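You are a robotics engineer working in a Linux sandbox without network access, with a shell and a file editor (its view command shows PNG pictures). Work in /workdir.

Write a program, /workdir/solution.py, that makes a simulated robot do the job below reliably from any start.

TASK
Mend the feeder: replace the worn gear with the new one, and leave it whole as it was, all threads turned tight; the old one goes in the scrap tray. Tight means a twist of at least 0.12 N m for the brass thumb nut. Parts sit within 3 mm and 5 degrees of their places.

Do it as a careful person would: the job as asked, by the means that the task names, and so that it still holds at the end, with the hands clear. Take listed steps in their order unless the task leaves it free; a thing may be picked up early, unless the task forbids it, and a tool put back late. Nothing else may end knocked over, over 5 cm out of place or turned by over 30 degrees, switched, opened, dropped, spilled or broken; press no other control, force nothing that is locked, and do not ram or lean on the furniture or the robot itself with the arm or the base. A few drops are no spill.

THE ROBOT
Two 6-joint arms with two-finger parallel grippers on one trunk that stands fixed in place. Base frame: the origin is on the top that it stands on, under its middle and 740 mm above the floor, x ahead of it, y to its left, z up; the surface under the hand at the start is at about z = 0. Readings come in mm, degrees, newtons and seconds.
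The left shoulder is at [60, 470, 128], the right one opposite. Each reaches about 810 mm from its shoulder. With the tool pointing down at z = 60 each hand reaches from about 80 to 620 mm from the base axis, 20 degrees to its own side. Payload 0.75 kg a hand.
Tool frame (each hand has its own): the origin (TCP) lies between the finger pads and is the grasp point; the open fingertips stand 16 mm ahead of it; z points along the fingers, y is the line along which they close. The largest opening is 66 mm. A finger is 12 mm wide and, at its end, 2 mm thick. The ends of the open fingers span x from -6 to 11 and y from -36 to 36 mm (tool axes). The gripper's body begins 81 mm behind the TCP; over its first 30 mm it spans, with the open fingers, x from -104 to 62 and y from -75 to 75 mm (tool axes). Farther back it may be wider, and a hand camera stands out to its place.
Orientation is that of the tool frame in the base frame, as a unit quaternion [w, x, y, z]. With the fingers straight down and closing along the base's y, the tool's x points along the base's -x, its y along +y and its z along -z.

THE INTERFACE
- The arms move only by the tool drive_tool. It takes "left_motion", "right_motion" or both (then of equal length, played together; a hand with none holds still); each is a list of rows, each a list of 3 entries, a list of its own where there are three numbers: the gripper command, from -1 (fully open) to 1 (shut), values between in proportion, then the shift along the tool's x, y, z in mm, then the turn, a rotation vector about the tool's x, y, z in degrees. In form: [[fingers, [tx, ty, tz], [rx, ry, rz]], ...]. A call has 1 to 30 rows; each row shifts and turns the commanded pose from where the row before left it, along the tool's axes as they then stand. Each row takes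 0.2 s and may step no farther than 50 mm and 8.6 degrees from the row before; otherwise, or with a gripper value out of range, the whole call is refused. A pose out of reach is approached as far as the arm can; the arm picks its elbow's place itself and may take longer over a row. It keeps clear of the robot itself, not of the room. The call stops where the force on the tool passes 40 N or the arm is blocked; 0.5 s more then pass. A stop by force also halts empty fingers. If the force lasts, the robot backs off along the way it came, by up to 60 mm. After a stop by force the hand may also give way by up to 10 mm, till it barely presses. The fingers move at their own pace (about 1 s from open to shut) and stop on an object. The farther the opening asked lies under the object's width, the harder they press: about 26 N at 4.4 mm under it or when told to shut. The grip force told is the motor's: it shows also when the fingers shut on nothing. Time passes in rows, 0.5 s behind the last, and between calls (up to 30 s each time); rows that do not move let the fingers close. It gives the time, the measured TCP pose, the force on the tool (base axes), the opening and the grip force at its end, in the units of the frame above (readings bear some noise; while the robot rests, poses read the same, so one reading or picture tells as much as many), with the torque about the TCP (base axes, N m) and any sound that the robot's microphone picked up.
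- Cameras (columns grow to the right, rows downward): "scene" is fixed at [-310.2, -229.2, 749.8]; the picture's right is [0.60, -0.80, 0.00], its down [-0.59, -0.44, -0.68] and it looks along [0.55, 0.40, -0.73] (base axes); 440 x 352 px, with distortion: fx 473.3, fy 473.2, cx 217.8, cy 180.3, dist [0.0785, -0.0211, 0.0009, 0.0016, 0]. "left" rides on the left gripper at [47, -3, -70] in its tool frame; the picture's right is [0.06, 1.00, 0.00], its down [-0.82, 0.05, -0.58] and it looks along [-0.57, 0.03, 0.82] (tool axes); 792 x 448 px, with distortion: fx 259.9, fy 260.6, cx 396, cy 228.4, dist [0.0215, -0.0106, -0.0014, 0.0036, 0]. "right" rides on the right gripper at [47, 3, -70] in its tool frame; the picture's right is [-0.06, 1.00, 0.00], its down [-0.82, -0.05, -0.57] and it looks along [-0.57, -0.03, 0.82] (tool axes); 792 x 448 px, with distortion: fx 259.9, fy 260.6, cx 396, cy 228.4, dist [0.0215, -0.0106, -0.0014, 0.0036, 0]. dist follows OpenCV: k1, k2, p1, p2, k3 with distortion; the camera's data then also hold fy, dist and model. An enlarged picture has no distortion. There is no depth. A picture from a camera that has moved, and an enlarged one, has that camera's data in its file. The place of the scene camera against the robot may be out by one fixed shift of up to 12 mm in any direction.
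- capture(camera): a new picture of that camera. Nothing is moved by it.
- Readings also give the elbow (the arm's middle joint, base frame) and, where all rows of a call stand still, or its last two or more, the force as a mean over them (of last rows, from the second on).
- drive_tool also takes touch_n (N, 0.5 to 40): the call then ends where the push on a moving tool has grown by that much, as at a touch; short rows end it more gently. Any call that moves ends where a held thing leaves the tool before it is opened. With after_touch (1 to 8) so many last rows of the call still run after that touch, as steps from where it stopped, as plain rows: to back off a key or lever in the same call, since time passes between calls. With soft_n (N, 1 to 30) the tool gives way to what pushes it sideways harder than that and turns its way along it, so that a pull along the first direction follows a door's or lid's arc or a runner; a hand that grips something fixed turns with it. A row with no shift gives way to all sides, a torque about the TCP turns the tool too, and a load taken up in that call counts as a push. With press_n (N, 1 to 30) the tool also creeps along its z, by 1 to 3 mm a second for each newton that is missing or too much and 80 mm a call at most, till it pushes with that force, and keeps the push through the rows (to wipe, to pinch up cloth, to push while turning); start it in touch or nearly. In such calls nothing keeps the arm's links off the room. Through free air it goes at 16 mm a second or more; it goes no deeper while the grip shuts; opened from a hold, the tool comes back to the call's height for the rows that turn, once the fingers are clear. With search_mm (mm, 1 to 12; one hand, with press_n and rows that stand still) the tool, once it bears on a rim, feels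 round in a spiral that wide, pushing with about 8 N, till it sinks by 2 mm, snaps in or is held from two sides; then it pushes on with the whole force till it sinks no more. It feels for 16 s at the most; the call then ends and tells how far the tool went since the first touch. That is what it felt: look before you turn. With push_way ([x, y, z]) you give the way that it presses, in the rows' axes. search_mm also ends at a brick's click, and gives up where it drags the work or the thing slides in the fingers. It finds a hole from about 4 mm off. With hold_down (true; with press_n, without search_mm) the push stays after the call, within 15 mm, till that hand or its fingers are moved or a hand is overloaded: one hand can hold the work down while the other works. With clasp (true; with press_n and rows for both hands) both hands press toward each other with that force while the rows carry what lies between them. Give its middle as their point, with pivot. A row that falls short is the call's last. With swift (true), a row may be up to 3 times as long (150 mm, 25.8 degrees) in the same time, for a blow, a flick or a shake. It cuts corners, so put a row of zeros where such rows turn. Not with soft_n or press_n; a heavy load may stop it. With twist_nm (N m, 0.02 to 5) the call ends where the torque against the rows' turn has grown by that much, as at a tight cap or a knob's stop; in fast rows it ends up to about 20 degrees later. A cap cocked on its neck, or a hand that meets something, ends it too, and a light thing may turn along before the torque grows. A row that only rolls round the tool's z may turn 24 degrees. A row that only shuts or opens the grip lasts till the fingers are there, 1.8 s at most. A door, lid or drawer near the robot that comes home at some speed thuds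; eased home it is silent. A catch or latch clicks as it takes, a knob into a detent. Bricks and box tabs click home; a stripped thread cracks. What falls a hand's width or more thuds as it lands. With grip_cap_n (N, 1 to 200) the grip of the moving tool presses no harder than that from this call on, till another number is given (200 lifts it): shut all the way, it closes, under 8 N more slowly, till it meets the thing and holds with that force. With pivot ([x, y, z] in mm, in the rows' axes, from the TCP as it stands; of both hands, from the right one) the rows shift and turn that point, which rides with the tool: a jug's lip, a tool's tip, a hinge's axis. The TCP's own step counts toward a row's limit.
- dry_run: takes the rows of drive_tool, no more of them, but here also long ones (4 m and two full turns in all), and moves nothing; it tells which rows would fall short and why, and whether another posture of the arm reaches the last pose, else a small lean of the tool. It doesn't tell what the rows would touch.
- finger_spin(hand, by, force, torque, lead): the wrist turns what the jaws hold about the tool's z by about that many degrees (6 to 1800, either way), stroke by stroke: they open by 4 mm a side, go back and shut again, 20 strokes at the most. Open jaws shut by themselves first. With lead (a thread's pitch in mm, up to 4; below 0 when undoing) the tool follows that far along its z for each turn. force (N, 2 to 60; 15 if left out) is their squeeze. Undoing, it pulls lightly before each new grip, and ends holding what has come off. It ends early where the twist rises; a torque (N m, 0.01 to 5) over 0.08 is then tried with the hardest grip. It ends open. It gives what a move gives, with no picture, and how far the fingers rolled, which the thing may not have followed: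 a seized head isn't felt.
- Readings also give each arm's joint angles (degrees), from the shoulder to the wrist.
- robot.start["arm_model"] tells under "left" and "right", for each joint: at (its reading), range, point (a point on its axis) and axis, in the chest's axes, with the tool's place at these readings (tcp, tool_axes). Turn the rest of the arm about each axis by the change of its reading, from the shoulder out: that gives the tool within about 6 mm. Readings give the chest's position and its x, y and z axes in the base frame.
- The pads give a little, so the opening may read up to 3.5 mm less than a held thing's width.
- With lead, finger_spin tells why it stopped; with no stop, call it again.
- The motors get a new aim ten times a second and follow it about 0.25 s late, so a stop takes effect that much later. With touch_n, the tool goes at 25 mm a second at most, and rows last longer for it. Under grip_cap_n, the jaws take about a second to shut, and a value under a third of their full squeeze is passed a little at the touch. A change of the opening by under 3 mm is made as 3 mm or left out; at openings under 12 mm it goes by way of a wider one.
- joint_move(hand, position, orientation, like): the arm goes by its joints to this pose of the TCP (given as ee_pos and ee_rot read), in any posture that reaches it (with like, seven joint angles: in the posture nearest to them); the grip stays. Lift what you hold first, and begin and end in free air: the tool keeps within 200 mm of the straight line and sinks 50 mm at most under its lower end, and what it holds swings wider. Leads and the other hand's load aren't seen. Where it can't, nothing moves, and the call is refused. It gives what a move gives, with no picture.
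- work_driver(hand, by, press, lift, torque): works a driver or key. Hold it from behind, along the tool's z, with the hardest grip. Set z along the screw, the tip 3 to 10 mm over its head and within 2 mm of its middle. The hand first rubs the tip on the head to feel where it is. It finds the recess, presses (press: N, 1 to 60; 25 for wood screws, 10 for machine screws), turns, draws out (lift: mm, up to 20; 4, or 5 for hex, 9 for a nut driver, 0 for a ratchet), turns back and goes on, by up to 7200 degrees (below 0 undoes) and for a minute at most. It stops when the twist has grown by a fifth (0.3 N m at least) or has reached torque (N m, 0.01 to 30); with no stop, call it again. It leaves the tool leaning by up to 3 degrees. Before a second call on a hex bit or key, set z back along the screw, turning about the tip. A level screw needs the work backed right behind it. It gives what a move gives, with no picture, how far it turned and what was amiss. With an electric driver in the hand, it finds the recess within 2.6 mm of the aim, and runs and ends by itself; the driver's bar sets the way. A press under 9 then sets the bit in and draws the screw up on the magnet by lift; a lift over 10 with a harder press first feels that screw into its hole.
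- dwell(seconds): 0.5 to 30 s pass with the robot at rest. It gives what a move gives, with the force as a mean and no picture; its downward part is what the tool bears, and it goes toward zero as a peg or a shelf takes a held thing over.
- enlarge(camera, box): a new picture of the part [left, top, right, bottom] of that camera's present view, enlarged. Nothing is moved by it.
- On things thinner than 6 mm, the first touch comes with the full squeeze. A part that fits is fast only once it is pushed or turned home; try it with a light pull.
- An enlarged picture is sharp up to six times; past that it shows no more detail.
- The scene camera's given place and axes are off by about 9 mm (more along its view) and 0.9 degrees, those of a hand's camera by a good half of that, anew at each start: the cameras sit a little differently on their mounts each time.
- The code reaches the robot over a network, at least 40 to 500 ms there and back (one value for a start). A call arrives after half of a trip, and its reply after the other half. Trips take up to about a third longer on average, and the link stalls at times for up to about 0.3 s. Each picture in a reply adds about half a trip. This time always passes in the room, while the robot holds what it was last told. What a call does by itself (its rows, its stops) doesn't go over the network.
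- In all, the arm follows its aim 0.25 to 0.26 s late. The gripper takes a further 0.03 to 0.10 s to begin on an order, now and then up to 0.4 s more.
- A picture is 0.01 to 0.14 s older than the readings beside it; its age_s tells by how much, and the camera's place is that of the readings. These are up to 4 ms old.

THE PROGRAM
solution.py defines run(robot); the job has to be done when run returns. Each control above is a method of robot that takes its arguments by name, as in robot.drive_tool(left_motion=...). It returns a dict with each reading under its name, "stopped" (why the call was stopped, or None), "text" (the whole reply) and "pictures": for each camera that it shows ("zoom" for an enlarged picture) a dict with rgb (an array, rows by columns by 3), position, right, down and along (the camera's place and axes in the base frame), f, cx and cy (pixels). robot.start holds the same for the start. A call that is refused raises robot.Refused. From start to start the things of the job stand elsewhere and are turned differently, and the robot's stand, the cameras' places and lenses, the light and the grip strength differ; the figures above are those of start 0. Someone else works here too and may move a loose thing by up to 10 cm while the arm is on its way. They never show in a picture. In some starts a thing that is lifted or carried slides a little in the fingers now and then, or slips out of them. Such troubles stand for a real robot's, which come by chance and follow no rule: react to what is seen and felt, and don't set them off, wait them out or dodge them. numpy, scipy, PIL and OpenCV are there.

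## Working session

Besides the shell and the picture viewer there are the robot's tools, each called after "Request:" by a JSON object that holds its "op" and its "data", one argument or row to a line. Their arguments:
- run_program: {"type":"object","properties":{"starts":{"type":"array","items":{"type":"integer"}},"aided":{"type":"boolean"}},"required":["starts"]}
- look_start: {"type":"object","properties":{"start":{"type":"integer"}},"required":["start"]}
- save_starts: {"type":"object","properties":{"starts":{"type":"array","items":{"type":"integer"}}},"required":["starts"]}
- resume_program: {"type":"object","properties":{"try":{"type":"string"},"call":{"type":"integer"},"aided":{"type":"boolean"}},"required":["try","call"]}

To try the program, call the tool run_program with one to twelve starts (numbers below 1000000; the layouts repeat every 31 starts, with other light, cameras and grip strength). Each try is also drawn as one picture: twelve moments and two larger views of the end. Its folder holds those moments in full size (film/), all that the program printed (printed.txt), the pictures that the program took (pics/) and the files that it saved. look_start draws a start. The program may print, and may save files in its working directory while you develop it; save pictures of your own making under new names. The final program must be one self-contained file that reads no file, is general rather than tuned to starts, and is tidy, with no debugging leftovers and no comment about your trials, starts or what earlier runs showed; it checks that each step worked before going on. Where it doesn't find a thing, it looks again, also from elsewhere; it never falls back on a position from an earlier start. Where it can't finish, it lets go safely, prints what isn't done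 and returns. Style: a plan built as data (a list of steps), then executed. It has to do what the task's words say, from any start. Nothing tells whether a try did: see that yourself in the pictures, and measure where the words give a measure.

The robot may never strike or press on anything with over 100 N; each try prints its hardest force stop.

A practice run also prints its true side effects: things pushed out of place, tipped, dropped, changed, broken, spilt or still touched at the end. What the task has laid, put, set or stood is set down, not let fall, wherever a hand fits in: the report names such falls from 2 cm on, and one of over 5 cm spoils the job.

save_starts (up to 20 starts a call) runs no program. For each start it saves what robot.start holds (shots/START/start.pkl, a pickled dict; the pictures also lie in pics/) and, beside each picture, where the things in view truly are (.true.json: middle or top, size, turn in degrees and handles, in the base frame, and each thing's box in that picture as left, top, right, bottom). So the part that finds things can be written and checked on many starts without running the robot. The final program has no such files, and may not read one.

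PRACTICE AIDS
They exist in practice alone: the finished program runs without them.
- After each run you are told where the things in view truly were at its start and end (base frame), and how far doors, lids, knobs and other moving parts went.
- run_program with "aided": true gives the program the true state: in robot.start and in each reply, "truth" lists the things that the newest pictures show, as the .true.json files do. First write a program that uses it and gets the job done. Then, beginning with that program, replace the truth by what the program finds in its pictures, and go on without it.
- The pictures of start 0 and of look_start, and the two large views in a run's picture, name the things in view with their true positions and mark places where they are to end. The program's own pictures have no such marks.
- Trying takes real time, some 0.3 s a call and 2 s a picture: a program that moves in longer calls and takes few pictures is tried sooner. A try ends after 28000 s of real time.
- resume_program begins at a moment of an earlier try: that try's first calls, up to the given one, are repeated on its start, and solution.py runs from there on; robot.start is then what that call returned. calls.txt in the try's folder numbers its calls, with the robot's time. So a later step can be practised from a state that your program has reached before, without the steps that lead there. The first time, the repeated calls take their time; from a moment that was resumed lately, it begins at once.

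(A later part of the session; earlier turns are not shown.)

```bash
cd /workdir; cat src/c_view.py src/d_arm.py
```

```text
# ---------------------------------------------------------------- fitting shapes to pictures

def tone(rgb):
    """Brightness and two colour contrasts, whose differences hardly depend on the light."""
    log = np.log(np.asarray(rgb, np.float32) + 14)
    return np.stack([log.mean(-1) * 0.6, log[..., 0] - log[..., 1], log[..., 1] - log[..., 2]], -1)


def expected_steps():
    """For each inner and outer material, the ways in which the tone may step across their edge."""
    steps = np.zeros((len(MATERIALS), len(MATERIALS), 4, 3), np.float32)
    for i, inner in enumerate(COLOURS.values()):
        for k, outer in enumerate(COLOURS.values()):
            ways = [unit(tone(b) - tone(a)) for a in inner for b in outer] if i != k else [(1, 0, 0), (-1, 0, 0)]
            steps[i, k] = (ways * 4)[:4]
    return steps


STEPS = expected_steps()


class View:
    """A picture without distortion. Poses of things in it are given in the camera's frame."""

    def __init__(self, picture):
        self.rgb = picture["rgb"]
        self.f, self.centre = picture["f"], np.array([picture["cx"], picture["cy"]])
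        if picture.get("dist") is not None:
            cx, cy = self.centre
            lens = np.array([[self.f, 0, cx], [0, picture["fy"], cy], [0, 0, 1]])
            ideal = np.array([[self.f, 0, cx], [0, self.f, cy], [0, 0, 1]])
            self.rgb = cv2.undistort(self.rgb, lens, np.array(picture["dist"], float), None, ideal)
        axes = np.array([picture["right"], picture["down"], picture["along"]]).T
        self.pose = frame(picture["position"], Rotation.from_matrix(axes).as_matrix())
        self.size = np.array(self.rgb.shape[1::-1])
        self.smooth = cv2.GaussianBlur(self.rgb.astype(np.float32), (0, 0), 0.9)
        self.coarse = {}

    def project(self, points):
        return self.f * points[..., :2] / np.maximum(points[..., 2:], 1.0) + self.centre

    def rays(self, pixels):
        flat = (np.asarray(pixels, float) - self.centre) / self.f
        return np.concatenate([flat, np.ones_like(flat[..., :1])], -1)

    def inside(self, pixels, margin=0):
        return ((pixels >= margin) & (pixels <= self.size - 1 - margin)).all(-1)

    def colours(self, pixels):
        pixels = np.asarray(pixels, np.float32)
        return cv2.remap(self.smooth, pixels[..., 0], pixels[..., 1], cv2.INTER_LINEAR, None, cv2.BORDER_REPLICATE)

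    def cast(self, pixels, things):
        """Depth and material of what the (shape, pose) pairs show at these pixels."""
        rays = self.rays(pixels)
        depth, material = np.full(len(rays), np.inf), np.zeros(len(rays), int)
        for shape, pose in things:
            d, m = shape.hit(inv(pose)[:3, 3], rays @ pose[:3, :3])
            material[d < depth] = m[d < depth]
            depth = np.minimum(d, depth)
        return depth, material

    def outline(self, shape, pose, others=()):
        """The shape's edge points that should show, each with its normal, tone steps and weight."""
        sight = unit(inv(pose)[:3, 3] - shape.points)
        facing0, facing1 = (sight * shape.n0).sum(1), (sight * shape.n1).sum(1)
        contour = (facing0 * facing1 < 0) & (shape.kind != 2)
        crease = (shape.kind == 1) & (facing0 > 0.1) & (facing1 > 0.1)
        keep = np.flatnonzero(contour | crease | ((shape.kind == 2) & (facing1 > 0.3)))
        outward = unit(np.cross(shape.tangents[keep], sight[keep]))
        away = shape.n0[keep] + contour[keep, None] * shape.n1[keep]
        outward *= np.sign((outward * away).sum(1))[:, None]
        points = shape.points[keep] + outward * shape.rounding[keep, None]
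        seen = apply(pose, points)
        pixels = self.project(seen)
        ahead = unit(self.project(apply(pose, points + 0.1 * shape.tangents[keep])) - pixels)
        normals = ahead[:, ::-1] * [1, -1]
        normals *= np.sign(((self.project(apply(pose, points + 0.1 * outward)) - pixels) * normals).sum(1))[:, None]
        gap = np.maximum(2.5, 0.45 * self.f / seen[:, 2:] * (0.8 + shape.rounding[keep, None] / 2))
        depth, material = self.cast(np.vstack([pixels - gap * normals, pixels + gap * normals]),
                                    [(shape, pose), *others])
        (inner_depth, outer_depth), (inner, outer) = np.split(depth, 2), np.split(material, 2)
        own, line = shape.material[keep], contour[keep]
        good = self.inside(pixels, 5) & (seen[:, 2] > 10) & (inner == own) & (inner_depth > seen[:, 2] - 6)
        good &= np.where(line, (outer != own) & (outer_depth > seen[:, 2] - 0.5), outer == own)
        outer = np.where(shape.kind[keep] == 2, MATERIALS.index("hole"), outer)
        slant = np.sqrt(1 - (shape.tangents[keep] * sight[keep]).sum(1) ** 2)
        weights = shape.weight[keep] * slant * np.where(crease[keep], 0.5, 1.0)
        return points[good], normals[good], STEPS[own[good], outer[good]], weights[good], keep[good]

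    def find_edges(self, pixels, normals, steps, reach):
        """Offset along each normal of the likeliest edge within reach, and how clear it is (0 to 1)."""
        n = int(np.ceil(reach)) + 4
        offsets = np.arange(-n, n + 1)
        line = pixels[:, None] + offsets[None, :, None] * normals[:, None]
        side = 1.5 * (normals[:, ::-1] * [1, -1])[:, None]
        profile = (self.colours(line - side) + self.colours(line) + self.colours(line + side)) / 3
        tones = tone(profile)
        change = tones[:, 2:] - tones[:, :-2]
        size = np.linalg.norm(change, axis=-1) + 1e-6
        along = np.einsum("nkc,nwc->nkw", change, steps).max(-1).clip(0)
        score = along * along / size
        peak = np.zeros(score.shape, bool)
        peak[:, 3:-3] = ((score >= np.roll(score, 1, 1)) & (score >= np.roll(score, -1, 1)))[:, 3:-3]
        merit = peak * score / (score + 0.12) * np.exp(-0.5 * (offsets[1:-1] / reach) ** 2)
        rows, best = np.arange(len(pixels)), merit.argmax(1).clip(3, 2 * n - 5)
        window = profile[rows[:, None], best[:, None] + np.arange(-2, 5)]
        rise = np.einsum("nkc,nc->nk", np.diff(window, axis=1), unit(window[:, 5] - window[:, 1])).clip(0)
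        rise = (rise - 0.3 * rise.max(1, keepdims=True)).clip(0) + 1e-6
        found = offsets[best + 1] + rise @ np.arange(-2.5, 3) / rise.sum(1)
        return found, (peak[rows, best] * (score[rows, best] - 0.015) / 0.05).clip(0, 1)

    def fit(self, shape, pose, spread, others=(), reaches=(12, 8, 5, 3, 2.5), prior=None, about=np.eye(4)):
        """Refine a pose to the edges; spread says how far off it may be along and about the axes of "about".

        Returns the pose, the share of the outline that lies on edges, and the pose's covariance."""
        prior = pose if prior is None else prior
        carry = np.kron(np.eye(2), about[:3, :3].T)
        carry[:3, 3:] = np.radians(about[:3, :3].T @ np.cross(np.eye(3), about[:3, 3]).T)
        stiffness = carry.T @ np.diag(1 / np.asarray(spread, float) ** 2) @ carry
        share, information = 0.0, stiffness
        for reach in reaches:
            points, normals, steps, weights, _ = self.outline(shape, pose, others)
            if len(points) < 8:
                return pose, 0.0, np.linalg.inv(stiffness)
            pixels = self.project(apply(pose, points))
            found, clear = self.find_edges(pixels, normals, steps, reach)
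            targets = pixels + found[:, None] * normals
            for width in np.geomspace(reach * 0.6, max(0.7, reach * 0.2), 5):
                seen = apply(pose, points)
                misses = ((targets - self.project(seen)) * normals).sum(1)
                pull = np.c_[normals, -(normals * seen[:, :2]).sum(1) / seen[:, 2]] * self.f / seen[:, 2:]
                pull = pull @ pose[:3, :3]
                jacobian = np.c_[pull, np.radians(np.cross(points, pull))]
                trust = weights * clear / (1 + (misses / width) ** 2) ** 2 / (2.5 * width) ** 2
                information = jacobian.T @ (jacobian * trust[:, None]) + stiffness
                gradient = jacobian.T @ (trust * misses) + stiffness @ twist(inv(pose) @ prior)
                pose = pose @ untwist(np.linalg.solve(information, gradient))
            share = float((weights * (clear > 0.3) * (np.abs(misses) < 1.5)).sum() / weights.sum())
        return pose, share, np.linalg.inv(information)

    def edge_map(self, cell, sector, ways):
        """On a coarse grid, how clearly the tone steps in one of these ways towards one of 16 directions."""
        if cell not in self.coarse:
            tones = cv2.GaussianBlur(tone(self.smooth), (0, 0), 0.6 * cell)[::cell, ::cell]
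            self.coarse[cell] = np.gradient(tones, axis=(1, 0))
        key = cell, sector, ways.tobytes()
        if key not in self.coarse:
            dx, dy = self.coarse[cell]
            c, s = np.float32([np.cos(sector * np.pi / 8), np.sin(sector * np.pi / 8)])
            across, lengthwise = ((c * dx + s * dy) @ ways.T).max(-1), np.linalg.norm(c * dy - s * dx, axis=-1)
            self.coarse[key] = ((across - 0.7 * lengthwise) / 0.1).clip(0, 1)
        return self.coarse[key]

    def sweep(self, shape, poses, reach, others=(), cell=3):
        """Try each pose at all shifts in the picture up to reach; gives (score, pose), best first."""
        n, results = int(reach / cell) + 1, []
        for pose in poses:
            points, normals, steps, weights, _ = self.outline(shape, pose, others)
            if len(points) < 8:
                continue
            stride = max(1, len(points) // 150)
            cells = np.round(self.project(apply(pose, points)) / cell).astype(int)
            sectors = np.round(np.arctan2(normals[:, 1], normals[:, 0]) * 8 / np.pi).astype(int) % 16
            votes = np.zeros((2 * n + 1, 2 * n + 1), np.float32)
            for (u, v), sector, ways, weight in zip(*(a[::stride] for a in (cells, sectors, steps, weights))):
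                window = self.edge_map(cell, sector, ways)[max(0, v - n):v + n + 1, max(0, u - n):u + n + 1]
                top, left = max(0, n - v), max(0, n - u)
                votes[top:top + window.shape[0], left:left + window.shape[1]] += weight * window
            v, u = np.unravel_index(votes.argmax(), votes.shape)
            middle = apply(pose, points).mean(0)
            moved = self.rays(self.project(middle) + cell * (np.array([u, v]) - n)) * middle[2]
            results.append((votes[v, u] / weights[::stride].sum(), shift(*(moved - middle)) @ pose))
        return sorted(results, key=lambda r: -r[0])

    def locate(self, shape, guesses, slack, spread, others=(), about=np.eye(4), keep=2):
        """The best fit from guesses that may be off by slack (mm) across the line of sight."""
        scale = self.f / max(30, apply(guesses[0], shape.middle)[2])
        cell = int(np.clip(scale * shape.size / 70, 2, 6))
        starts = [pose for _, pose in self.sweep(shape, guesses, slack * scale, others, cell)[:keep]]
        reaches = [*np.geomspace(4 * cell, 3, 4), 2.5]
        fits = [self.fit(shape, pose, spread, others, reaches, about=about) for pose in starts or guesses[:1]]
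        return max(fits, key=lambda fit: fit[1])


# ---------------------------------------------------------------- one arm

JOINTS = [0, 1, 3, 4, 5, 6]          # the readings list a seventh joint that does not move
WIDEST = 66.0
FINGERTIP = 16.1
FULL_GRIP = 200


class Trouble(Exception):
    """A step did not work out."""


class Dropped(Trouble):
    """What a hand held has left it."""


class Arm:
    """Kinematics and closed-loop motion. Poses are the tool's true ones, as far as the camera has told."""

    def __init__(self, robot, side):
        self.robot, self.side = robot, side
        self.sign = 1 if side == "left" else -1
        model = robot.start["arm_model"][side]
        self.zero, self.limits, self.pivots, self.axes = (
            np.array(model[key], float)[JOINTS] for key in ("at", "range", "point", "axis"))
        self.axes = unit(self.axes)
        self.limits = self.limits + [4, -4]
        self.limits[2, 0] += 24                                          # the elbow stays bent
        self.chest = shift(*robot.start["chest position"])
        tool = Rotation.from_matrix(np.array(model["tool_axes"]).T).as_matrix()
        self.tool = frame(robot.start[side + "_ee_pos"] - self.chest[:3, 3], tool)
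        self.shoulder = apply(self.chest, self.pivots[1])
        self.lens = View(robot.start["pictures"][side])
        self.camera = inv(self.chest @ self.tool) @ self.lens.pose       # in the tool's frame
        self.bias = np.zeros(6)                                          # true minus read joint angles
        self.bias_spread = np.array([1.0, 1.0, 1.5, 2.5, 2.5, 1.5])
        self.friction = np.array([0.1, 0.6, 0.4, 0.15, 0.15, 0.15])      # half width of the dead band at 400 mm
        self.slack = np.zeros(6)                                         # where the aim lies in that band
        self.asked, self.held, self.table_tint = WIDEST, None, np.zeros(2)
        self.read(robot.start)
        self.aim = self.joints.copy()

    def forward(self, joints):
        """The tool's pose at these joint angles, and its motion (mm, degrees) per degree of each."""
        T, axes, pivots = self.chest, [], []
        turns = Rotation.from_rotvec(self.axes * (joints - self.zero)[:, None], degrees=True).as_matrix()
        for axis, pivot, R in zip(self.axes, self.pivots, turns):
            axes.append(T[:3, :3] @ axis)
            pivots.append(apply(T, pivot))
            T = T @ frame(pivot - R @ pivot, R)
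        T, axes = T @ self.tool, np.array(axes)
        return T, np.vstack([np.radians(np.cross(axes, T[:3, 3] - pivots)).T, axes.T])

    @staticmethod
    def gap(goal, pose):
        return np.r_[goal[:3, 3] - pose[:3, 3], rotvec(goal @ inv(pose))]

    def inverse(self, goal, joints):
        """Joint angles near the given ones that reach the goal, or None."""
        for _ in range(30):
            pose, jacobian = self.forward(joints)
            step = np.linalg.lstsq(jacobian, self.gap(goal, pose), rcond=None)[0]
            joints = joints + step * min(1, 25 / (np.abs(step[:5]).max() + 1e-9))
            if np.abs(step).max() < 1e-2:
                return joints
        return None

    def posture(self, goal):
        """Joint angles within their ranges that reach the goal with the elbow up, or None."""
        way = goal[:3, 3] - self.shoulder
        joints = np.array([np.degrees(np.arctan2(-self.sign * way[1], way[0])), 15, 85, 0, 80, 0])
        joints[5] = -self.sign * heading(inv(self.forward(joints)[0]) @ goal)
        joints = self.inverse(goal, joints)
        if joints is None:
            return None
        joints[5] = wrap(joints[5])
        inside = (joints - self.bias > self.limits[:, 0]) & (joints - self.bias < self.limits[:, 1])
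        return joints if inside.all() else None

    def read(self, reply):
        w, x, y, z = reply[self.side + "_ee_rot"]
        told = frame(reply[self.side + "_ee_pos"], Rotation.from_quat([x, y, z, w]).as_matrix())
        joints = np.array(reply[self.side + "_joint angles"])[JOINTS]
        pose, jacobian = self.forward(joints)
        self.joints = joints + np.linalg.lstsq(np.vstack([jacobian, np.eye(6)]),
                                               np.r_[self.gap(told, pose), np.zeros(6)], rcond=None)[0]
        self.opening = reply[self.side + "_grip_width"]
        self.push = reply[self.side + "_force"][2]
        self.torque = reply[self.side + "_wrist_torque"][2]

    @property
    def pose(self):
        return self.forward(self.joints + self.bias)[0]

    @property
    def eye(self):
        return self.pose @ self.camera

    @property
    def load(self):
        """The shoulder's friction grows with the arm's extension."""
        return np.array([1, norm(self.pose[:2, 3] - self.shoulder[:2]) / 400, 1, 1, 1, 1])

    @property
    def play(self):
        return self.friction * self.load

    def above(self, goal, height):
        """The goal raised by that height, or by as much of it as the arm reaches."""
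        while height > 0 and self.posture(shift(z=height) @ goal) is None:
            height -= 5
        return shift(z=max(0, height)) @ goal

    def send(self, steps, aim, **options):
        """Play rows that end at this aim. Returns why the robot stopped early, if it did."""
        rows = [[1 - 2 * self.asked / WIDEST, step[:3], step[3:]] for step in np.round(steps, 4).tolist()]
        joints = self.joints
        reply = self.robot.drive_tool(**{self.side + "_motion": rows}, **options)
        self.read(reply)
        self.slack = np.clip(self.slack + (aim - self.aim) - (self.joints - joints), -self.play, self.play)
        self.aim = aim.copy()
        if reply["stopped"]:
            DEBUG("    STOPPED", reply["stopped"], self.pose[:3, 3])
            self.aim, self.slack = self.joints.copy(), np.zeros(6)
        if self.held and self.opening < self.held.pinch - 3:
            raise Dropped(f"the {self.held.name} slipped out of the fingers")
        return reply["stopped"]

    def drive(self, aims, **options):
        """Play joint aims, one a row where a row can go that far."""
        path, steps = [self.aim], []
        for aim in aims:
            last = path[-1]
            whole = twist(inv(self.forward(last)[0]) @ self.forward(aim)[0])
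            count = int(max(norm(whole[:3]) / 48, norm(whole[3:]) / 8.3)) + 1
            path += [last + (aim - last) * (k + 1) / count for k in range(count)]
        poses = [self.forward(aim)[0] for aim in path]
        steps = [twist(inv(a) @ b) for a, b in zip(poses, poses[1:])]
        for first in range(0, len(steps), 30):
            stopped = self.send(steps[first:first + 30], path[min(first + 30, len(steps))], **options)
            if stopped:
                return stopped
        return None

    def follow(self, path, **options):
        """Drive along read joint angles; each aim leads its joint by the friction's dead band."""
        aims, slack, previous, play = [], self.slack, self.joints, self.play
        for joints in path:
            change = joints - previous
            slack = slack + (np.sign(change) * play - slack) * (np.abs(change) / 0.12).clip(0, 1)
            aims.append(joints + (self.aim - self.joints) + (slack - self.slack))
            previous = joints
        return self.drive(aims, **options)

    def line(self, goals, speed):
        """Read joint angles along straight ways through the goals, at up to speed mm a row."""
        joints, path = self.joints + self.bias, []
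        for goal in goals:
            begin, final = self.forward(joints)[0], self.inverse(goal, joints)
            if final is None:
                raise Trouble("a place is out of reach")
            way, spin = goal[:3, 3] - begin[:3, 3], rotvec(inv(begin) @ goal)
            if abs(final[5]) > 180:
                spin = spin - 360 * unit(spin)
            count = int(np.ceil(max(norm(way) / speed, norm(spin) / 7.5, 1)))
            for k in np.arange(1, count + 1) / count:
                joints = self.inverse(shift(*(k * way)) @ begin @ turn(*(k * spin)), joints)
                if joints is None:
                    raise Trouble("a place is out of reach")
                path.append(joints - self.bias)
        return path

    def move(self, *goals, speed=30.0):
        if self.follow(self.line(goals, speed)):
            raise Trouble(f"the {self.side} arm met something on its way")

    def rise(self, height, speed=6.0):
        self.move(shift(z=height) @ self.pose, speed=speed)

    def lower(self, floor, force=5.0, step=2.0):
        """Go down until something bears the hand with that force, or the TCP is at floor. True at a touch."""
        free, short = None, 0.0
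        while self.pose[2, 3] > floor:
            height = self.pose[2, 3]
            if self.follow(self.line([shift(z=-step) @ self.pose], step)):
                return True
            sunk = height - self.pose[2, 3]
            short = max(0.0, short + step - sunk) if sunk < step / 2 else 0.0
            free = min(self.push, 6.0) if free is None else free
            DEBUG("    lower", self.pose[:3, 3], self.push)
            if (short > 0 and self.push > max(free, 2.0) + force) or self.push > free + 3 * force or short > 14:
                return True
        return False

    def ease(self):
        """Take back the push that lies beyond the joints' friction."""
        jacobian = self.forward(self.aim)[1]
        back = np.clip((self.push - 4) / 3, 0, 5)
        self.drive([self.aim + np.linalg.lstsq(jacobian, [0, 0, back, 0, 0, 0], rcond=None)[0]])

    def settle(self, goal, point=(0, 0, 12), across=0.8, along=2.0, tilt=1.0, tries=10):
        """Nudge the tool until its point is at the goal's; small errors are left to the light joints."""
        start = self.aim - self.joints
        for attempt in range(tries + 1):
            pose, jacobian = self.forward(self.joints + self.bias)
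            miss = self.gap(goal @ shift(*point), pose @ shift(*point))
            good = norm(miss[:2]) < across and abs(miss[2]) < along and norm(miss[3:]) < tilt
            blocked = (np.abs(self.aim - self.joints - start) > 2 * self.play + 1.0).any()
            if good or blocked or attempt == tries:
                DEBUG("    settle", attempt, "blocked" * int(blocked), miss) if not good else 0
                return miss
            jacobian[:3] += np.radians(np.cross(jacobian[3:].T, pose[:3, :3] @ point)).T
            care = np.array([4 / across, 4 / across, 1.5 / along, 1 / tilt, 1 / tilt, 2 / tilt])
            effort = np.diag([0.5, 4, 2, 1, 0.5, 0.5])
            for frozen in ([1, 2], [1], []):
                free = [j for j in range(6) if j not in frozen]
                step = np.zeros(6)
                step[free] = np.linalg.lstsq(np.vstack([jacobian * care[:, None], 0.3 * effort])[:, free],
                                             np.r_[miss * care, np.zeros(6)], rcond=None)[0]
                left = miss - jacobian @ step
                if abs(left[2]) < 0.8 * along and norm(left[3:]) < 0.7 * tilt:
                    break
            self.follow([self.joints + step] * 2)

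    def roll(self, degrees, step=24.0, **options):
        """Turn the wrist alone, clockwise as seen from behind the tool."""
        count = int(np.ceil(abs(degrees) / step))
        for rows in np.array_split(np.full(count, degrees / count), (count + 29) // 30):
            aim = self.aim - [0, 0, 0, 0, 0, self.sign * rows.sum()]
            stopped = self.send([[0, 0, 0, 0, 0, angle] for angle in rows], aim, **options)
            if stopped:
                return stopped
        return None

    def grip(self, opening, force=FULL_GRIP):
        """Open or shut the fingers and wait until they stand still."""
        self.asked, self.held = opening, None
        self.drive([self.aim], grip_cap_n=force)

    def measure_friction(self):
        """Rock the joints to and fro in free air to find their dead bands."""
        middle, swing, lags = self.aim.copy(), np.array([1.0, 2.0, -2.0, 1.5, 1.5, 1.5]), []
        for way in (1, -1, 1, -1, 1):
            self.drive([self.aim + (middle + way * swing - self.aim) * k / 3 for k in (1, 2, 3, 3)])
            lags.append(way * np.sign(swing) * (self.aim - self.joints))
        self.friction = np.clip(0.9 * np.mean(lags[1:], 0) / self.load, 0.05, [0.3, 1.0, 0.9, 0.4, 0.4, 0.3])
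        self.slack = np.sign(swing) * self.play
        DEBUG("friction", self.friction)
```

```bash
cd /workdir; cat src/e_see.py src/f_bench.py
```

```text
# ---------------------------------------------------------------- the things and where they are

class Thing:
    """A thing rides on the feeder, on an arm or on nothing; local is its pose on that."""

    def __init__(self, name, shape, colour=None, period=360, seat=None, grip=None, pinch=0.0, peg=0.0):
        self.name, self.shape, self.colour = name, shape, colour
        self.period = period            # it looks the same after this turn; 0 if it is round
        self.seat = seat                # its place in the feeder
        self.grip = grip                # the tool's pose on it
        self.pinch = pinch              # the opening that is read when it is held
        self.peg = peg                  # height over its seat at which it meets its peg
        self.middle = shape.middle
        self.radius = np.linalg.norm((shape.corners - self.middle)[:, :2], axis=1).max()
        self.on, self.local = None, None

    @property
    def pose(self):
        return self.local if self.on is None else self.on.pose @ self.local

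    @property
    def centre(self):
        return self.pose @ shift(*self.middle)

    def put(self, on, pose):
        self.on, self.local = on, pose if on is None else inv(on.pose) @ pose


def make_things():
    gear = dict(period=0, seat=shift(z=58), grip=shift(z=21.5) @ turn(z=90) @ DOWN, pinch=14.7, peg=14.1)
    nut = dict(period=0, grip=shift(z=23) @ DOWN, pinch=23.3, peg=6.4)
    return [Thing("feeder", FEEDER, "teal"),
            Thing("scrap tray", TRAY, "red", 180),
            Thing("new gear", gear_shape("brass"), **gear),
            Thing("worn gear", gear_shape("worn"), **gear),
            Thing("lever", LEVER, "orange", 360, shift(20, 19, 58), shift(0, -2.5, 29) @ turn(z=90) @ DOWN, 11.1, 19.3),
            Thing("cover", COVER, None, 180, shift(z=80), shift(z=25.5) @ DOWN, 12.8, 12.4),
            Thing("first nut", NUT, seat=shift(35, 0, 86), **nut),
            Thing("second nut", NUT, seat=shift(-35, 0, 86), **nut)]


class Shot:
    """An enlarged picture with the posture from which it was taken."""

    def __init__(self, arm, box):
        self.arm, self.joints, self.fingers = arm, arm.joints, finger_shape(round(arm.opening * 2) / 2)
        self.view = View(arm.robot.enlarge(camera=arm.side, box=box)["pictures"]["zoom"])

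    @classmethod
    def of(cls, arm, points, margin):
        """A shot that shows these points of the base frame with a margin (mm) round them."""
        lens, seen = arm.lens, apply(inv(arm.eye), points)
        pixels, rim = lens.project(seen), margin * lens.f / max(30, seen[:, 2].mean())
        low, high = np.clip(pixels.min(0) - rim, 0, lens.size), np.clip(pixels.max(0) + rim, 0, lens.size)
        half = lens.size / 2 * np.clip(((high - low) / lens.size).max(), 1 / 6, 0.98)
        middle = np.clip((low + high) / 2, half, lens.size - half)
        return cls(arm, np.r_[middle - half, middle + half].round().astype(int).tolist())

    @property
    def eye(self):
        return self.arm.forward(self.joints + self.arm.bias)[0] @ self.arm.camera

    def ground(self, pixels, z):
        """Where the rays through these pixels come down to the height z."""
        eye = self.eye
        rays = self.view.rays(pixels) @ eye[:3, :3].T
        return eye[:3, 3] + rays * (z - eye[2, 3]) / rays[..., 2:]

    def table_tint(self):
        """Colour contrasts of the bare table, which is the commonest pale thing in an overview."""
        tones = tone(self.view.smooth[::4, ::4]).reshape(-1, 3)
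        pale = (tones[:, 0] > 0.6 * np.log(75)) & (tones[:, 1:].sum(1) < 0.12) & (tones[:, 1] > -0.4)
        return np.median(tones[pale, 1:], 0) if pale.any() else np.zeros(2)

    def spots(self, thing):
        """Places at which something of about the thing's colour or size stands out."""
        view = self.view
        scale = view.f / self.eye[2, 3] / 4
        small = cv2.resize(view.rgb, None, fx=0.25, fy=0.25, interpolation=cv2.INTER_AREA)
        if thing.colour:
            tints = tone(small)[..., 1:] - self.table_tint()
            wanted = tone(COLOURS[thing.colour][0])[1:]
            strength = (np.linalg.norm(tints, axis=-1) > 0.4 * norm(wanted)) & (unit(tints) @ unit(wanted) > 0.93)
        else:
            calm = cv2.medianBlur(small, int(scale * 20) * 2 + 1)
            strength = (np.linalg.norm(tone(small) - tone(calm), axis=-1) / 0.25).clip(0, 1)
        strength = cv2.GaussianBlur(strength.astype(np.float32), (0, 0), 0.45 * thing.radius * scale)
        reach = int(0.7 * thing.radius * scale) * 2 + 1
        rows, columns = np.nonzero((strength >= cv2.dilate(strength, np.ones((reach, reach)))) & (strength > 0.1))
        pixels = np.c_[columns, rows][np.argsort(-strength[rows, columns])] * 4 + 1.5
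        return self.ground(pixels, thing.middle[2])


class Chart:
    """Where the table top has been seen bare."""
    CELL = 4.0

    def __init__(self):
        x, y = np.meshgrid(np.arange(-60, 380, self.CELL), np.arange(-480, 481, self.CELL), indexing="ij")
        self.points = np.stack([x, y, 0 * x], -1)
        self.bare = np.zeros(x.shape, bool)

    def note(self, shot, things):
        view = shot.view
        seen = apply(inv(shot.eye), self.points)
        pixels = view.project(seen)
        shown = view.inside(pixels, 2) & (seen[..., 2] > 10)
        for nudge in 8 * circle(1, n=4):
            shown[shown] = np.isinf(view.cast(pixels[shown] + nudge, things)[0])
        if not shown.any():
            return
        tones = tone(view.colours(pixels))
        step = np.linalg.norm(cv2.morphologyEx(tones, cv2.MORPH_GRADIENT, np.ones((2, 2))), axis=-1)
        bare = (np.linalg.norm(tones[..., 1:] - shot.arm.table_tint, axis=-1) < 0.2) & (step < 0.09)
        self.bare[shown] = bare[shown]

    def cells(self, points):
        index = np.round((points[..., :2] - self.points[0, 0, :2]) / self.CELL).astype(int)
        return tuple(np.moveaxis(index.clip(0, np.array(self.bare.shape) - 1), -1, 0))

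    def room(self, taken):
        """For each cell, how far the bare table reaches round it, short of the taken points."""
        bare = np.pad(self.bare[1:-1, 1:-1], 1).astype(np.uint8)
        bare[self.cells(taken)] = 0
        return cv2.distanceTransform(bare, cv2.DIST_L2, 5) * self.CELL

    def front(self, y, least):
        """The x at which the bare table ends ahead, at each y."""
        x = self.points[:, 0, 0]
        ends = x[(~self.bare & (x >= least)[:, None] | (x == x[-1])[:, None]).argmax(0)]
        return np.interp(y, self.points[0, :, 1], ends)


def sharpen(view, shape, fit, spread, others, about):
    """A nut is found by its round outline, and then measured by its flutes."""
    if shape is not NUT:
        return fit
    fits = [view.fit(FLUTED_NUT, fit[0] @ turn(z=angle), [*spread[:5], 4], others, (5, 3, 2.5), about=about)
            for angle in (-5, 0, 5)]
    return max([fit] + fits, key=lambda fit: fit[1])


def calibrate_camera(arm):
    """Find where the camera sits on the hand from the outline of the open fingers."""
    given = inv(arm.camera)
    shot = Shot.of(arm, apply(arm.pose, [[0, -45, 16], [0, 45, 16], [0, 0, -20]]), 11)
    guess = shot.view.sweep(shot.fingers, [shift(z=d) @ given for d in range(-18, 19, 3)], 120)[0][1]
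    tool, share, _ = shot.view.fit(shot.fingers, guess, [5, 5, 5, 0.3, 0.3, 0.3], prior=given)
    DEBUG("calib", share, twist(inv(tool) @ given))
    if share > 0.7:
        arm.camera = inv(tool)
    return share > 0.7


def learn_bias(arm, seen, covariance):
    """A thing that stands level on the table tells how the joints' readings are off."""
    pose = arm.eye @ seen
    tool, jacobian = arm.forward(arm.joints + arm.bias)
    jacobian[:3] += np.radians(np.cross(jacobian[3:].T, pose[:3, 3] - tool[:3, 3])).T
    miss, rows = Arm.gap(level(pose, 0), pose)[2:5], jacobian[2:5]
    axes = np.kron(np.eye(2), pose[:3, :3])
    noise = (axes @ covariance @ axes.T)[2:5, 2:5]
    spread = np.diag(arm.bias_spread ** 2)
    arm.bias = arm.bias + spread @ rows.T @ np.linalg.solve(rows @ spread @ rows.T + noise, miss)
    arm.bias_spread = np.maximum(0.5 * arm.bias_spread, [0.3, 0.3, 0.4, 0.5, 0.5, 0.3])


# ---------------------------------------------------------------- getting about and looking

def rim(x0, x1, y0, y1, z):
    """Points round a level rectangle."""
    corners = oblong(x0, x1, y0, y1)
    points = np.vstack([np.linspace(a, b, int(norm(b - a) / 15) + 2) for a, b in zip(corners, np.roll(corners, 1, 0))])
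    return np.c_[points, np.full(len(points), z)]


HAND = np.vstack([rim(-35, 35, -75, 75, -81), rim(-104, 62, -25, 25, -81), rim(35, 62, -21, 21, -60),
                  rim(-19, 17, -38, 38, -30)])
TRAVEL = 165.0                      # height of the TCP on its ways
OVERVIEW = 300.0
OVERVIEW_PLACES = [(30, 250), (190, 290), (150, 100)]
SLOPE = 0.36                        # how far a standing leaflet leans back for each mm of height


class Lost(Trouble):
    """A thing is not where it was last seen."""

    def __init__(self, thing):
        super().__init__(f"the {thing.name} is not to be seen")
        self.thing = thing


class Bench:
    """Both arms, the things on the table, and the ways between them."""

    def __init__(self, robot):
        self.arms = [Arm(robot, side) for side in ("left", "right")]
        self.things = {thing.name: thing for thing in make_things()}
        self.feeder, self.tray = self.things["feeder"], self.things["scrap tray"]
        for thing in self.things.values():
            if thing.seat is not None and thing.name != "new gear":
                thing.on, thing.local = self.feeder, thing.seat
        self.chart, self.shots, self.assemblies = Chart(), [], {}

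    def placed(self):
        return [t for t in self.things.values() if t.local is not None and (t.on is not self.feeder or self.found)]

    @property
    def found(self):
        return self.feeder.local is not None

    # ---- ways

    def clearance(self, tool):
        """How far the hand's body stays from the table, the mast, the arms' bases, the feeder and the leaflet."""
        x, y, z = apply(tool, HAND).T
        posts = [(0, 0, 22, 1000), (0, 0, 52, 70)]
        posts += [(*arm.shoulder[:2], radius, top) for arm in self.arms for radius, top in ((125, 45), (80, 200))]
        gaps = [z + 15, x + SLOPE * z + 60]
        if self.found:
            gaps.append(self.chart.front(y, self.feeder.pose[0, 3] + 85) + SLOPE * z - x)
            if tool[2, 3] < 60:
                posts.append((*self.feeder.pose[:2, 3], 55, 100))
        gaps += [np.maximum(np.hypot(x - px, y - py) - radius, z - top) for px, py, radius, top in posts]
        return float(np.min(gaps))

    def cost(self, arm, tool):
        """How awkward a pose is for an arm; infinite if it cannot come down to it from above."""
        joints = arm.posture(tool)
        if joints is None or arm.posture(shift(z=max(0, 140 - tool[2, 3])) @ tool) is None:
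            return np.inf
        return 3 * max(0, 22 - self.clearance(tool)) + 0.05 * abs(joints[5]) + max(0, abs(joints[5]) - 150)

    def travel(self, arm, goal):
        """Up, across round the mast, and down to the goal; the other arm makes way first."""
        for other in self.arms:
            if other is not arm and other.sign * other.pose[1, 3] < 370:
                self.go_home(other)
        self.cross(arm, goal)

    def cross(self, arm, goal):
        first, last = (arm.above(T, TRAVEL - T[2, 3]) for T in (arm.pose, goal))
        middle = (first[:3, 3] + last[:3, 3]) / 2
        routes = [[first, last, goal]]
        for out in (170, 220):
            via = np.r_[max(middle[0], out), arm.sign * max(arm.sign * middle[1], 60), middle[2]]
            routes.append([first, frame(via, first[:3, :3]), frame(via, last[:3, :3]), last, goal])
        best = -np.inf, None
        for route in routes:
            try:
                path = arm.line(route, 35)
            except Trouble:
                continue
            x, y, _ = np.vstack([apply(arm.forward(joints + arm.bias)[0], HAND) for joints in path]).T
            gap = np.hypot(x, y).min() - 22
            best = max(best, (min(gap, 12) - 0.01 * len(path), route), key=lambda option: option[0])
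        if best[1] is None:
            raise Trouble("a place is out of reach")
        arm.move(*best[1], speed=35)

    def go_home(self, arm):
        self.cross(arm, shift(200, 400 * arm.sign, OVERVIEW) @ DOWN)

    def unfold(self, arm):
        """Rise over the leaflet, leaning the tool outward where the reach is short, and go home."""
        pose = arm.pose
        outward = unit(np.cross(pose[:3, 3] - arm.shoulder, [0, 0, 1]))
        raised = [shift(*pose[:2, 3], max(pose[2, 3], OVERVIEW)) @ turn(*(outward * angle)) @ frame(rot=pose[:3, :3])
                  for angle in range(0, 60, 5)]
        arm.move(next((goal for goal in raised if arm.posture(goal) is not None), pose))
        arm.move(shift(200, 400 * arm.sign, OVERVIEW) @ DOWN)

    def watch(self, arm, point, height):
        """Go where the hand's camera sees this point from that much above it."""
        options = []
        for yaw in range(0, 360, 30):
            for back in (0.2, 0.35, 0.5, 0.7):
                tool = shift(*point) @ turn(z=yaw) @ shift(-back * (height + 70) + 47, 0, height) @ DOWN
                options.append((self.cost(arm, tool) + 40 * back, tool))
        cost, tool = min(options, key=lambda option: option[0])
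        if np.isfinite(cost):
            self.travel(arm, tool)
        return np.isfinite(cost)

    def nearest_arm(self, pose):
        return min(self.arms, key=lambda arm: norm(pose[:2, 3] - arm.shoulder[:2]))

    # ---- looking

    def assembly(self):
        """The feeder with the parts that are on it, as one shape."""
        parts = tuple(thing for thing in self.things.values() if thing.on is self.feeder)
        if parts not in self.assemblies:
            self.assemblies[parts] = joined([(FEEDER, np.eye(4))] + [(part.shape, part.seat) for part in parts])
        return self.assemblies[parts]

    def scenery(self, shot, leave_out=()):
        """The fingers and the known things as (shape, pose) in a shot's frame."""
        world, tool = inv(shot.eye), inv(shot.arm.camera)
        return [(shot.fingers, tool)] + [(thing.shape, (tool @ thing.local) if thing.on is shot.arm else world @ thing.pose)
                                         for thing in self.placed() if thing not in leave_out
                                         and (thing.on not in self.arms or thing.on is shot.arm)]

    def look_at_feeder(self, arm, slack=0.0):
        """Measure where the feeder stands; it may be off by slack (mm)."""
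        feeder = self.feeder
        shot = Shot.of(arm, apply(feeder.pose, FEEDER.corners), slack + 3)
        seen = prior = inv(arm.eye) @ level(feeder.pose, 0)
        if slack:
            parts = [thing for thing in self.things.values() if thing.on is feeder]
            guesses = [seen @ turn(z=angle) for angle in np.linspace(-0.4, 0.4, 5) * slack]
            seen = prior = shot.view.locate(self.assembly(), guesses, slack, [10, 10, 10, 3, 3, 8],
                                            self.scenery(shot, [feeder, *parts]), shift(z=60))[0]
            feeder_was, feeder.local = feeder.local, arm.eye @ seen
        seen, share, covariance = shot.view.fit(FEEDER, seen, [5, 5, 3, 1.5, 1.5, 3], self.scenery(shot, [feeder]),
                                                (12, 8, 5, 3, 2.5), prior, shift(z=60))
        DEBUG("  feeder", slack, share, twist(inv(feeder.pose) @ arm.eye @ seen), "at", (arm.eye @ seen)[:3, 3], KEEP(shot, feeder, seen))
        if share < 0.45:
            if not slack:
                return self.look_at_feeder(arm, 20)
            feeder.local = feeder_was
            raise Lost(feeder)
        learn_bias(arm, seen, covariance)
        feeder.local = arm.eye @ seen
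        return shot

    def look_at(self, arm, thing, slack):
        """Measure where a thing stands; it may be off by slack (mm)."""
        if thing is self.feeder:
            return self.look_at_feeder(arm, slack)
        shot = Shot.of(arm, apply(thing.pose, thing.shape.corners), slack + 3)
        angles = np.linspace(-0.5, 0.5, 5) * slack if thing.period else [0]
        guesses = [inv(arm.eye) @ thing.pose @ turn(z=angle) for angle in angles]
        terms = [5, 5, 5, 1, 1, 5], self.scenery(shot, [thing, self.tray]), shift(*thing.middle)
        seen, share, _ = sharpen(shot.view, thing.shape, shot.view.locate(thing.shape, guesses, slack, *terms), *terms)
        DEBUG("  " + thing.name, slack, share, twist(inv(thing.pose) @ arm.eye @ seen), "at", (arm.eye @ seen)[:3, 3], KEEP(shot, thing, seen))
        if share < 0.55:
            raise Lost(thing)
        if not thing.period:
            seen = seen @ turn(z=-heading(inv(guesses[0]) @ seen))
        thing.put(thing.on, arm.eye @ seen)
        return shot

    def look_in_hand(self, arm):
        """Measure how the held thing sits between the fingers."""
        thing = arm.held
        shot = Shot.of(arm, apply(thing.pose, thing.shape.corners), 6)
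        pads = inv(thing.local) @ shift(z=12)
        guess, spread, others = inv(arm.camera) @ thing.local, [2, 0.4, 2, 0.7, 3, 0.7], self.scenery(shot, [thing])
        fit = shot.view.fit(thing.shape, guess, spread, others, (20, 12, 8, 5, 3, 2.5), about=pads)
        if fit[1] < 0.7:
            guesses = [guess @ pads @ turn(y=angle) @ inv(pads) for angle in range(-20, 21, 5)]
            fit = max(fit, shot.view.locate(thing.shape, guesses, 6, spread, others, pads), key=lambda fit: fit[1])
        seen, share, _ = sharpen(shot.view, thing.shape, fit, spread, others, pads)
        if not thing.period:
            seen = seen @ turn(z=-heading(inv(guess) @ seen))
        DEBUG("  in hand", thing.name, share, twist(shift(z=-12) @ arm.camera @ seen @ pads), KEEP(shot, thing, seen))
        if share > 0.35:
            thing.local = arm.camera @ seen
        return share > 0.35

    def overlook(self, offset=(0, 0)):
        """Take pictures of the whole work area from above."""
        self.shots = []
        for arm in self.arms:
            for x, y in np.add(OVERVIEW_PLACES, offset):
                self.travel(arm, shift(x, y * arm.sign, OVERVIEW) @ DOWN)
                self.shots.append(Shot(arm, [198, 0, 594, 224]))
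                DEBUG("  overview", KEEP(self.shots[-1], None, None))
            arm.table_tint = np.median([shot.table_tint() for shot in self.shots if shot.arm is arm], 0)

    def sightings(self, thing):
        """Poses in which the overview pictures may show a thing, the likeliest first."""
        shape = self.assembly() if thing is self.feeder else thing.shape
        known = [other for other in self.placed() if other is not thing and other.on is None]
        found = []
        for shot in self.shots:
            others = self.scenery(shot, [thing, self.tray] + [t for t in self.things.values() if t.on is thing])
            for spot in shot.spots(thing)[:3 if thing.colour else 20]:
                if any(norm(spot[:2] - other.centre[:2, 3]) < 0.7 * other.radius for other in known) or \
                        not (-90 < spot[0] < 420 and abs(spot[1]) < 480):
                    continue
                guesses = [inv(shot.eye) @ shift(*spot) @ turn(z=yaw) @ shift(*-thing.middle)
                           for yaw in range(0, thing.period or 1, 15)]
                seen, share, _ = shot.view.locate(shape, guesses, 0.7 * thing.radius + 4, [10, 10, 10, 3, 3, 8],
                                                  others, shift(*thing.middle), keep=1)
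                shown = shot.view.inside(shot.view.project(apply(seen, shape.corners))).mean()
                found.append((share * shown ** 0.5, shot.eye @ seen))
        poses = []
        for score, pose in sorted(found, key=lambda sighting: -sighting[0]):
            if score > 0.45 and all(apart(pose, better) > 25 or thing.period for better in poses):
                DEBUG("  sighting", thing.name, score, pose[:3, 3], heading(pose))
                poses.append(pose)
        return poses[:4]

    def confirm(self, thing, pose):
        """Go and look closely whether the thing stands about there."""
        thing.put(None, level(pose, 0 if thing.seat is None else 4))
        arm = self.nearest_arm(pose)
        try:
            if not self.watch(arm, thing.centre[:3, 3], 150):
                return False
            self.look_at(arm, thing, 30)
        except Lost:
            return False
        return True

    def find(self, thing, fresh=True):
        """Look for a thing all over the work area, and again from other places."""
        for offset in ((0, 0), (40, -40), (-30, 40)):
            thing.on, thing.local = None, None
            if fresh or any(offset):
                self.overlook(offset)
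            if any(self.confirm(thing, pose) for pose in self.sightings(thing)):
                return
        thing.local = None
        raise Trouble(f"the {thing.name} cannot be found")

    def redraw_chart(self, shots):
        for shot in shots:
            self.chart.note(shot, self.scenery(shot))

    def free_place(self, thing, arms):
        """A bare place on the table for the held thing, where all these arms reach it."""
        outline = lambda t: t.shape.points[::7]
        taken = [apply(other.pose, np.vstack([outline(other), other.middle + np.c_[circle(24), np.zeros(32)]]))
                 for other in self.placed() if other.on is None]
        room, grid = self.chart.room(np.vstack(taken)), self.chart.points[::3, ::3].reshape(-1, 3)
        grip = inv(thing.local)
        footprint = np.vstack([outline(thing), apply(grip, rim(-9, 9, -24, 24, 0))])
        options = []
        for yaw in range(0, 360, 30):
            gaps = room[self.chart.cells(grid[:, None] + apply(turn(z=yaw), footprint))].min(1)
            for gap, point in zip(gaps[gaps > 5], grid[gaps > 5]):
                far = [norm(point[:2] - arm.shoulder[:2]) for arm in arms]
                if 190 < min(far) and max(far) < 545:
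                    awkward = 2 * max(0, 20 - gap) + 0.04 * norm(point - self.feeder.pose[:3, 3])
                    options.append((awkward, shift(*point) @ turn(z=yaw)))
        best = np.inf, None
        for awkward, pose in sorted(options, key=lambda option: option[0]):
            if awkward < best[0] and self.clearance(pose @ grip) > 5:
                best = min(best, (awkward + self.cost(thing.on, pose @ grip), pose), key=lambda option: option[0])
        if best[1] is None:
            raise Trouble(f"there is no free place for the {thing.name}")
        DEBUG("  place", thing.name, best[0], best[1][:2, 3], heading(best[1]))
        return best[1]
```

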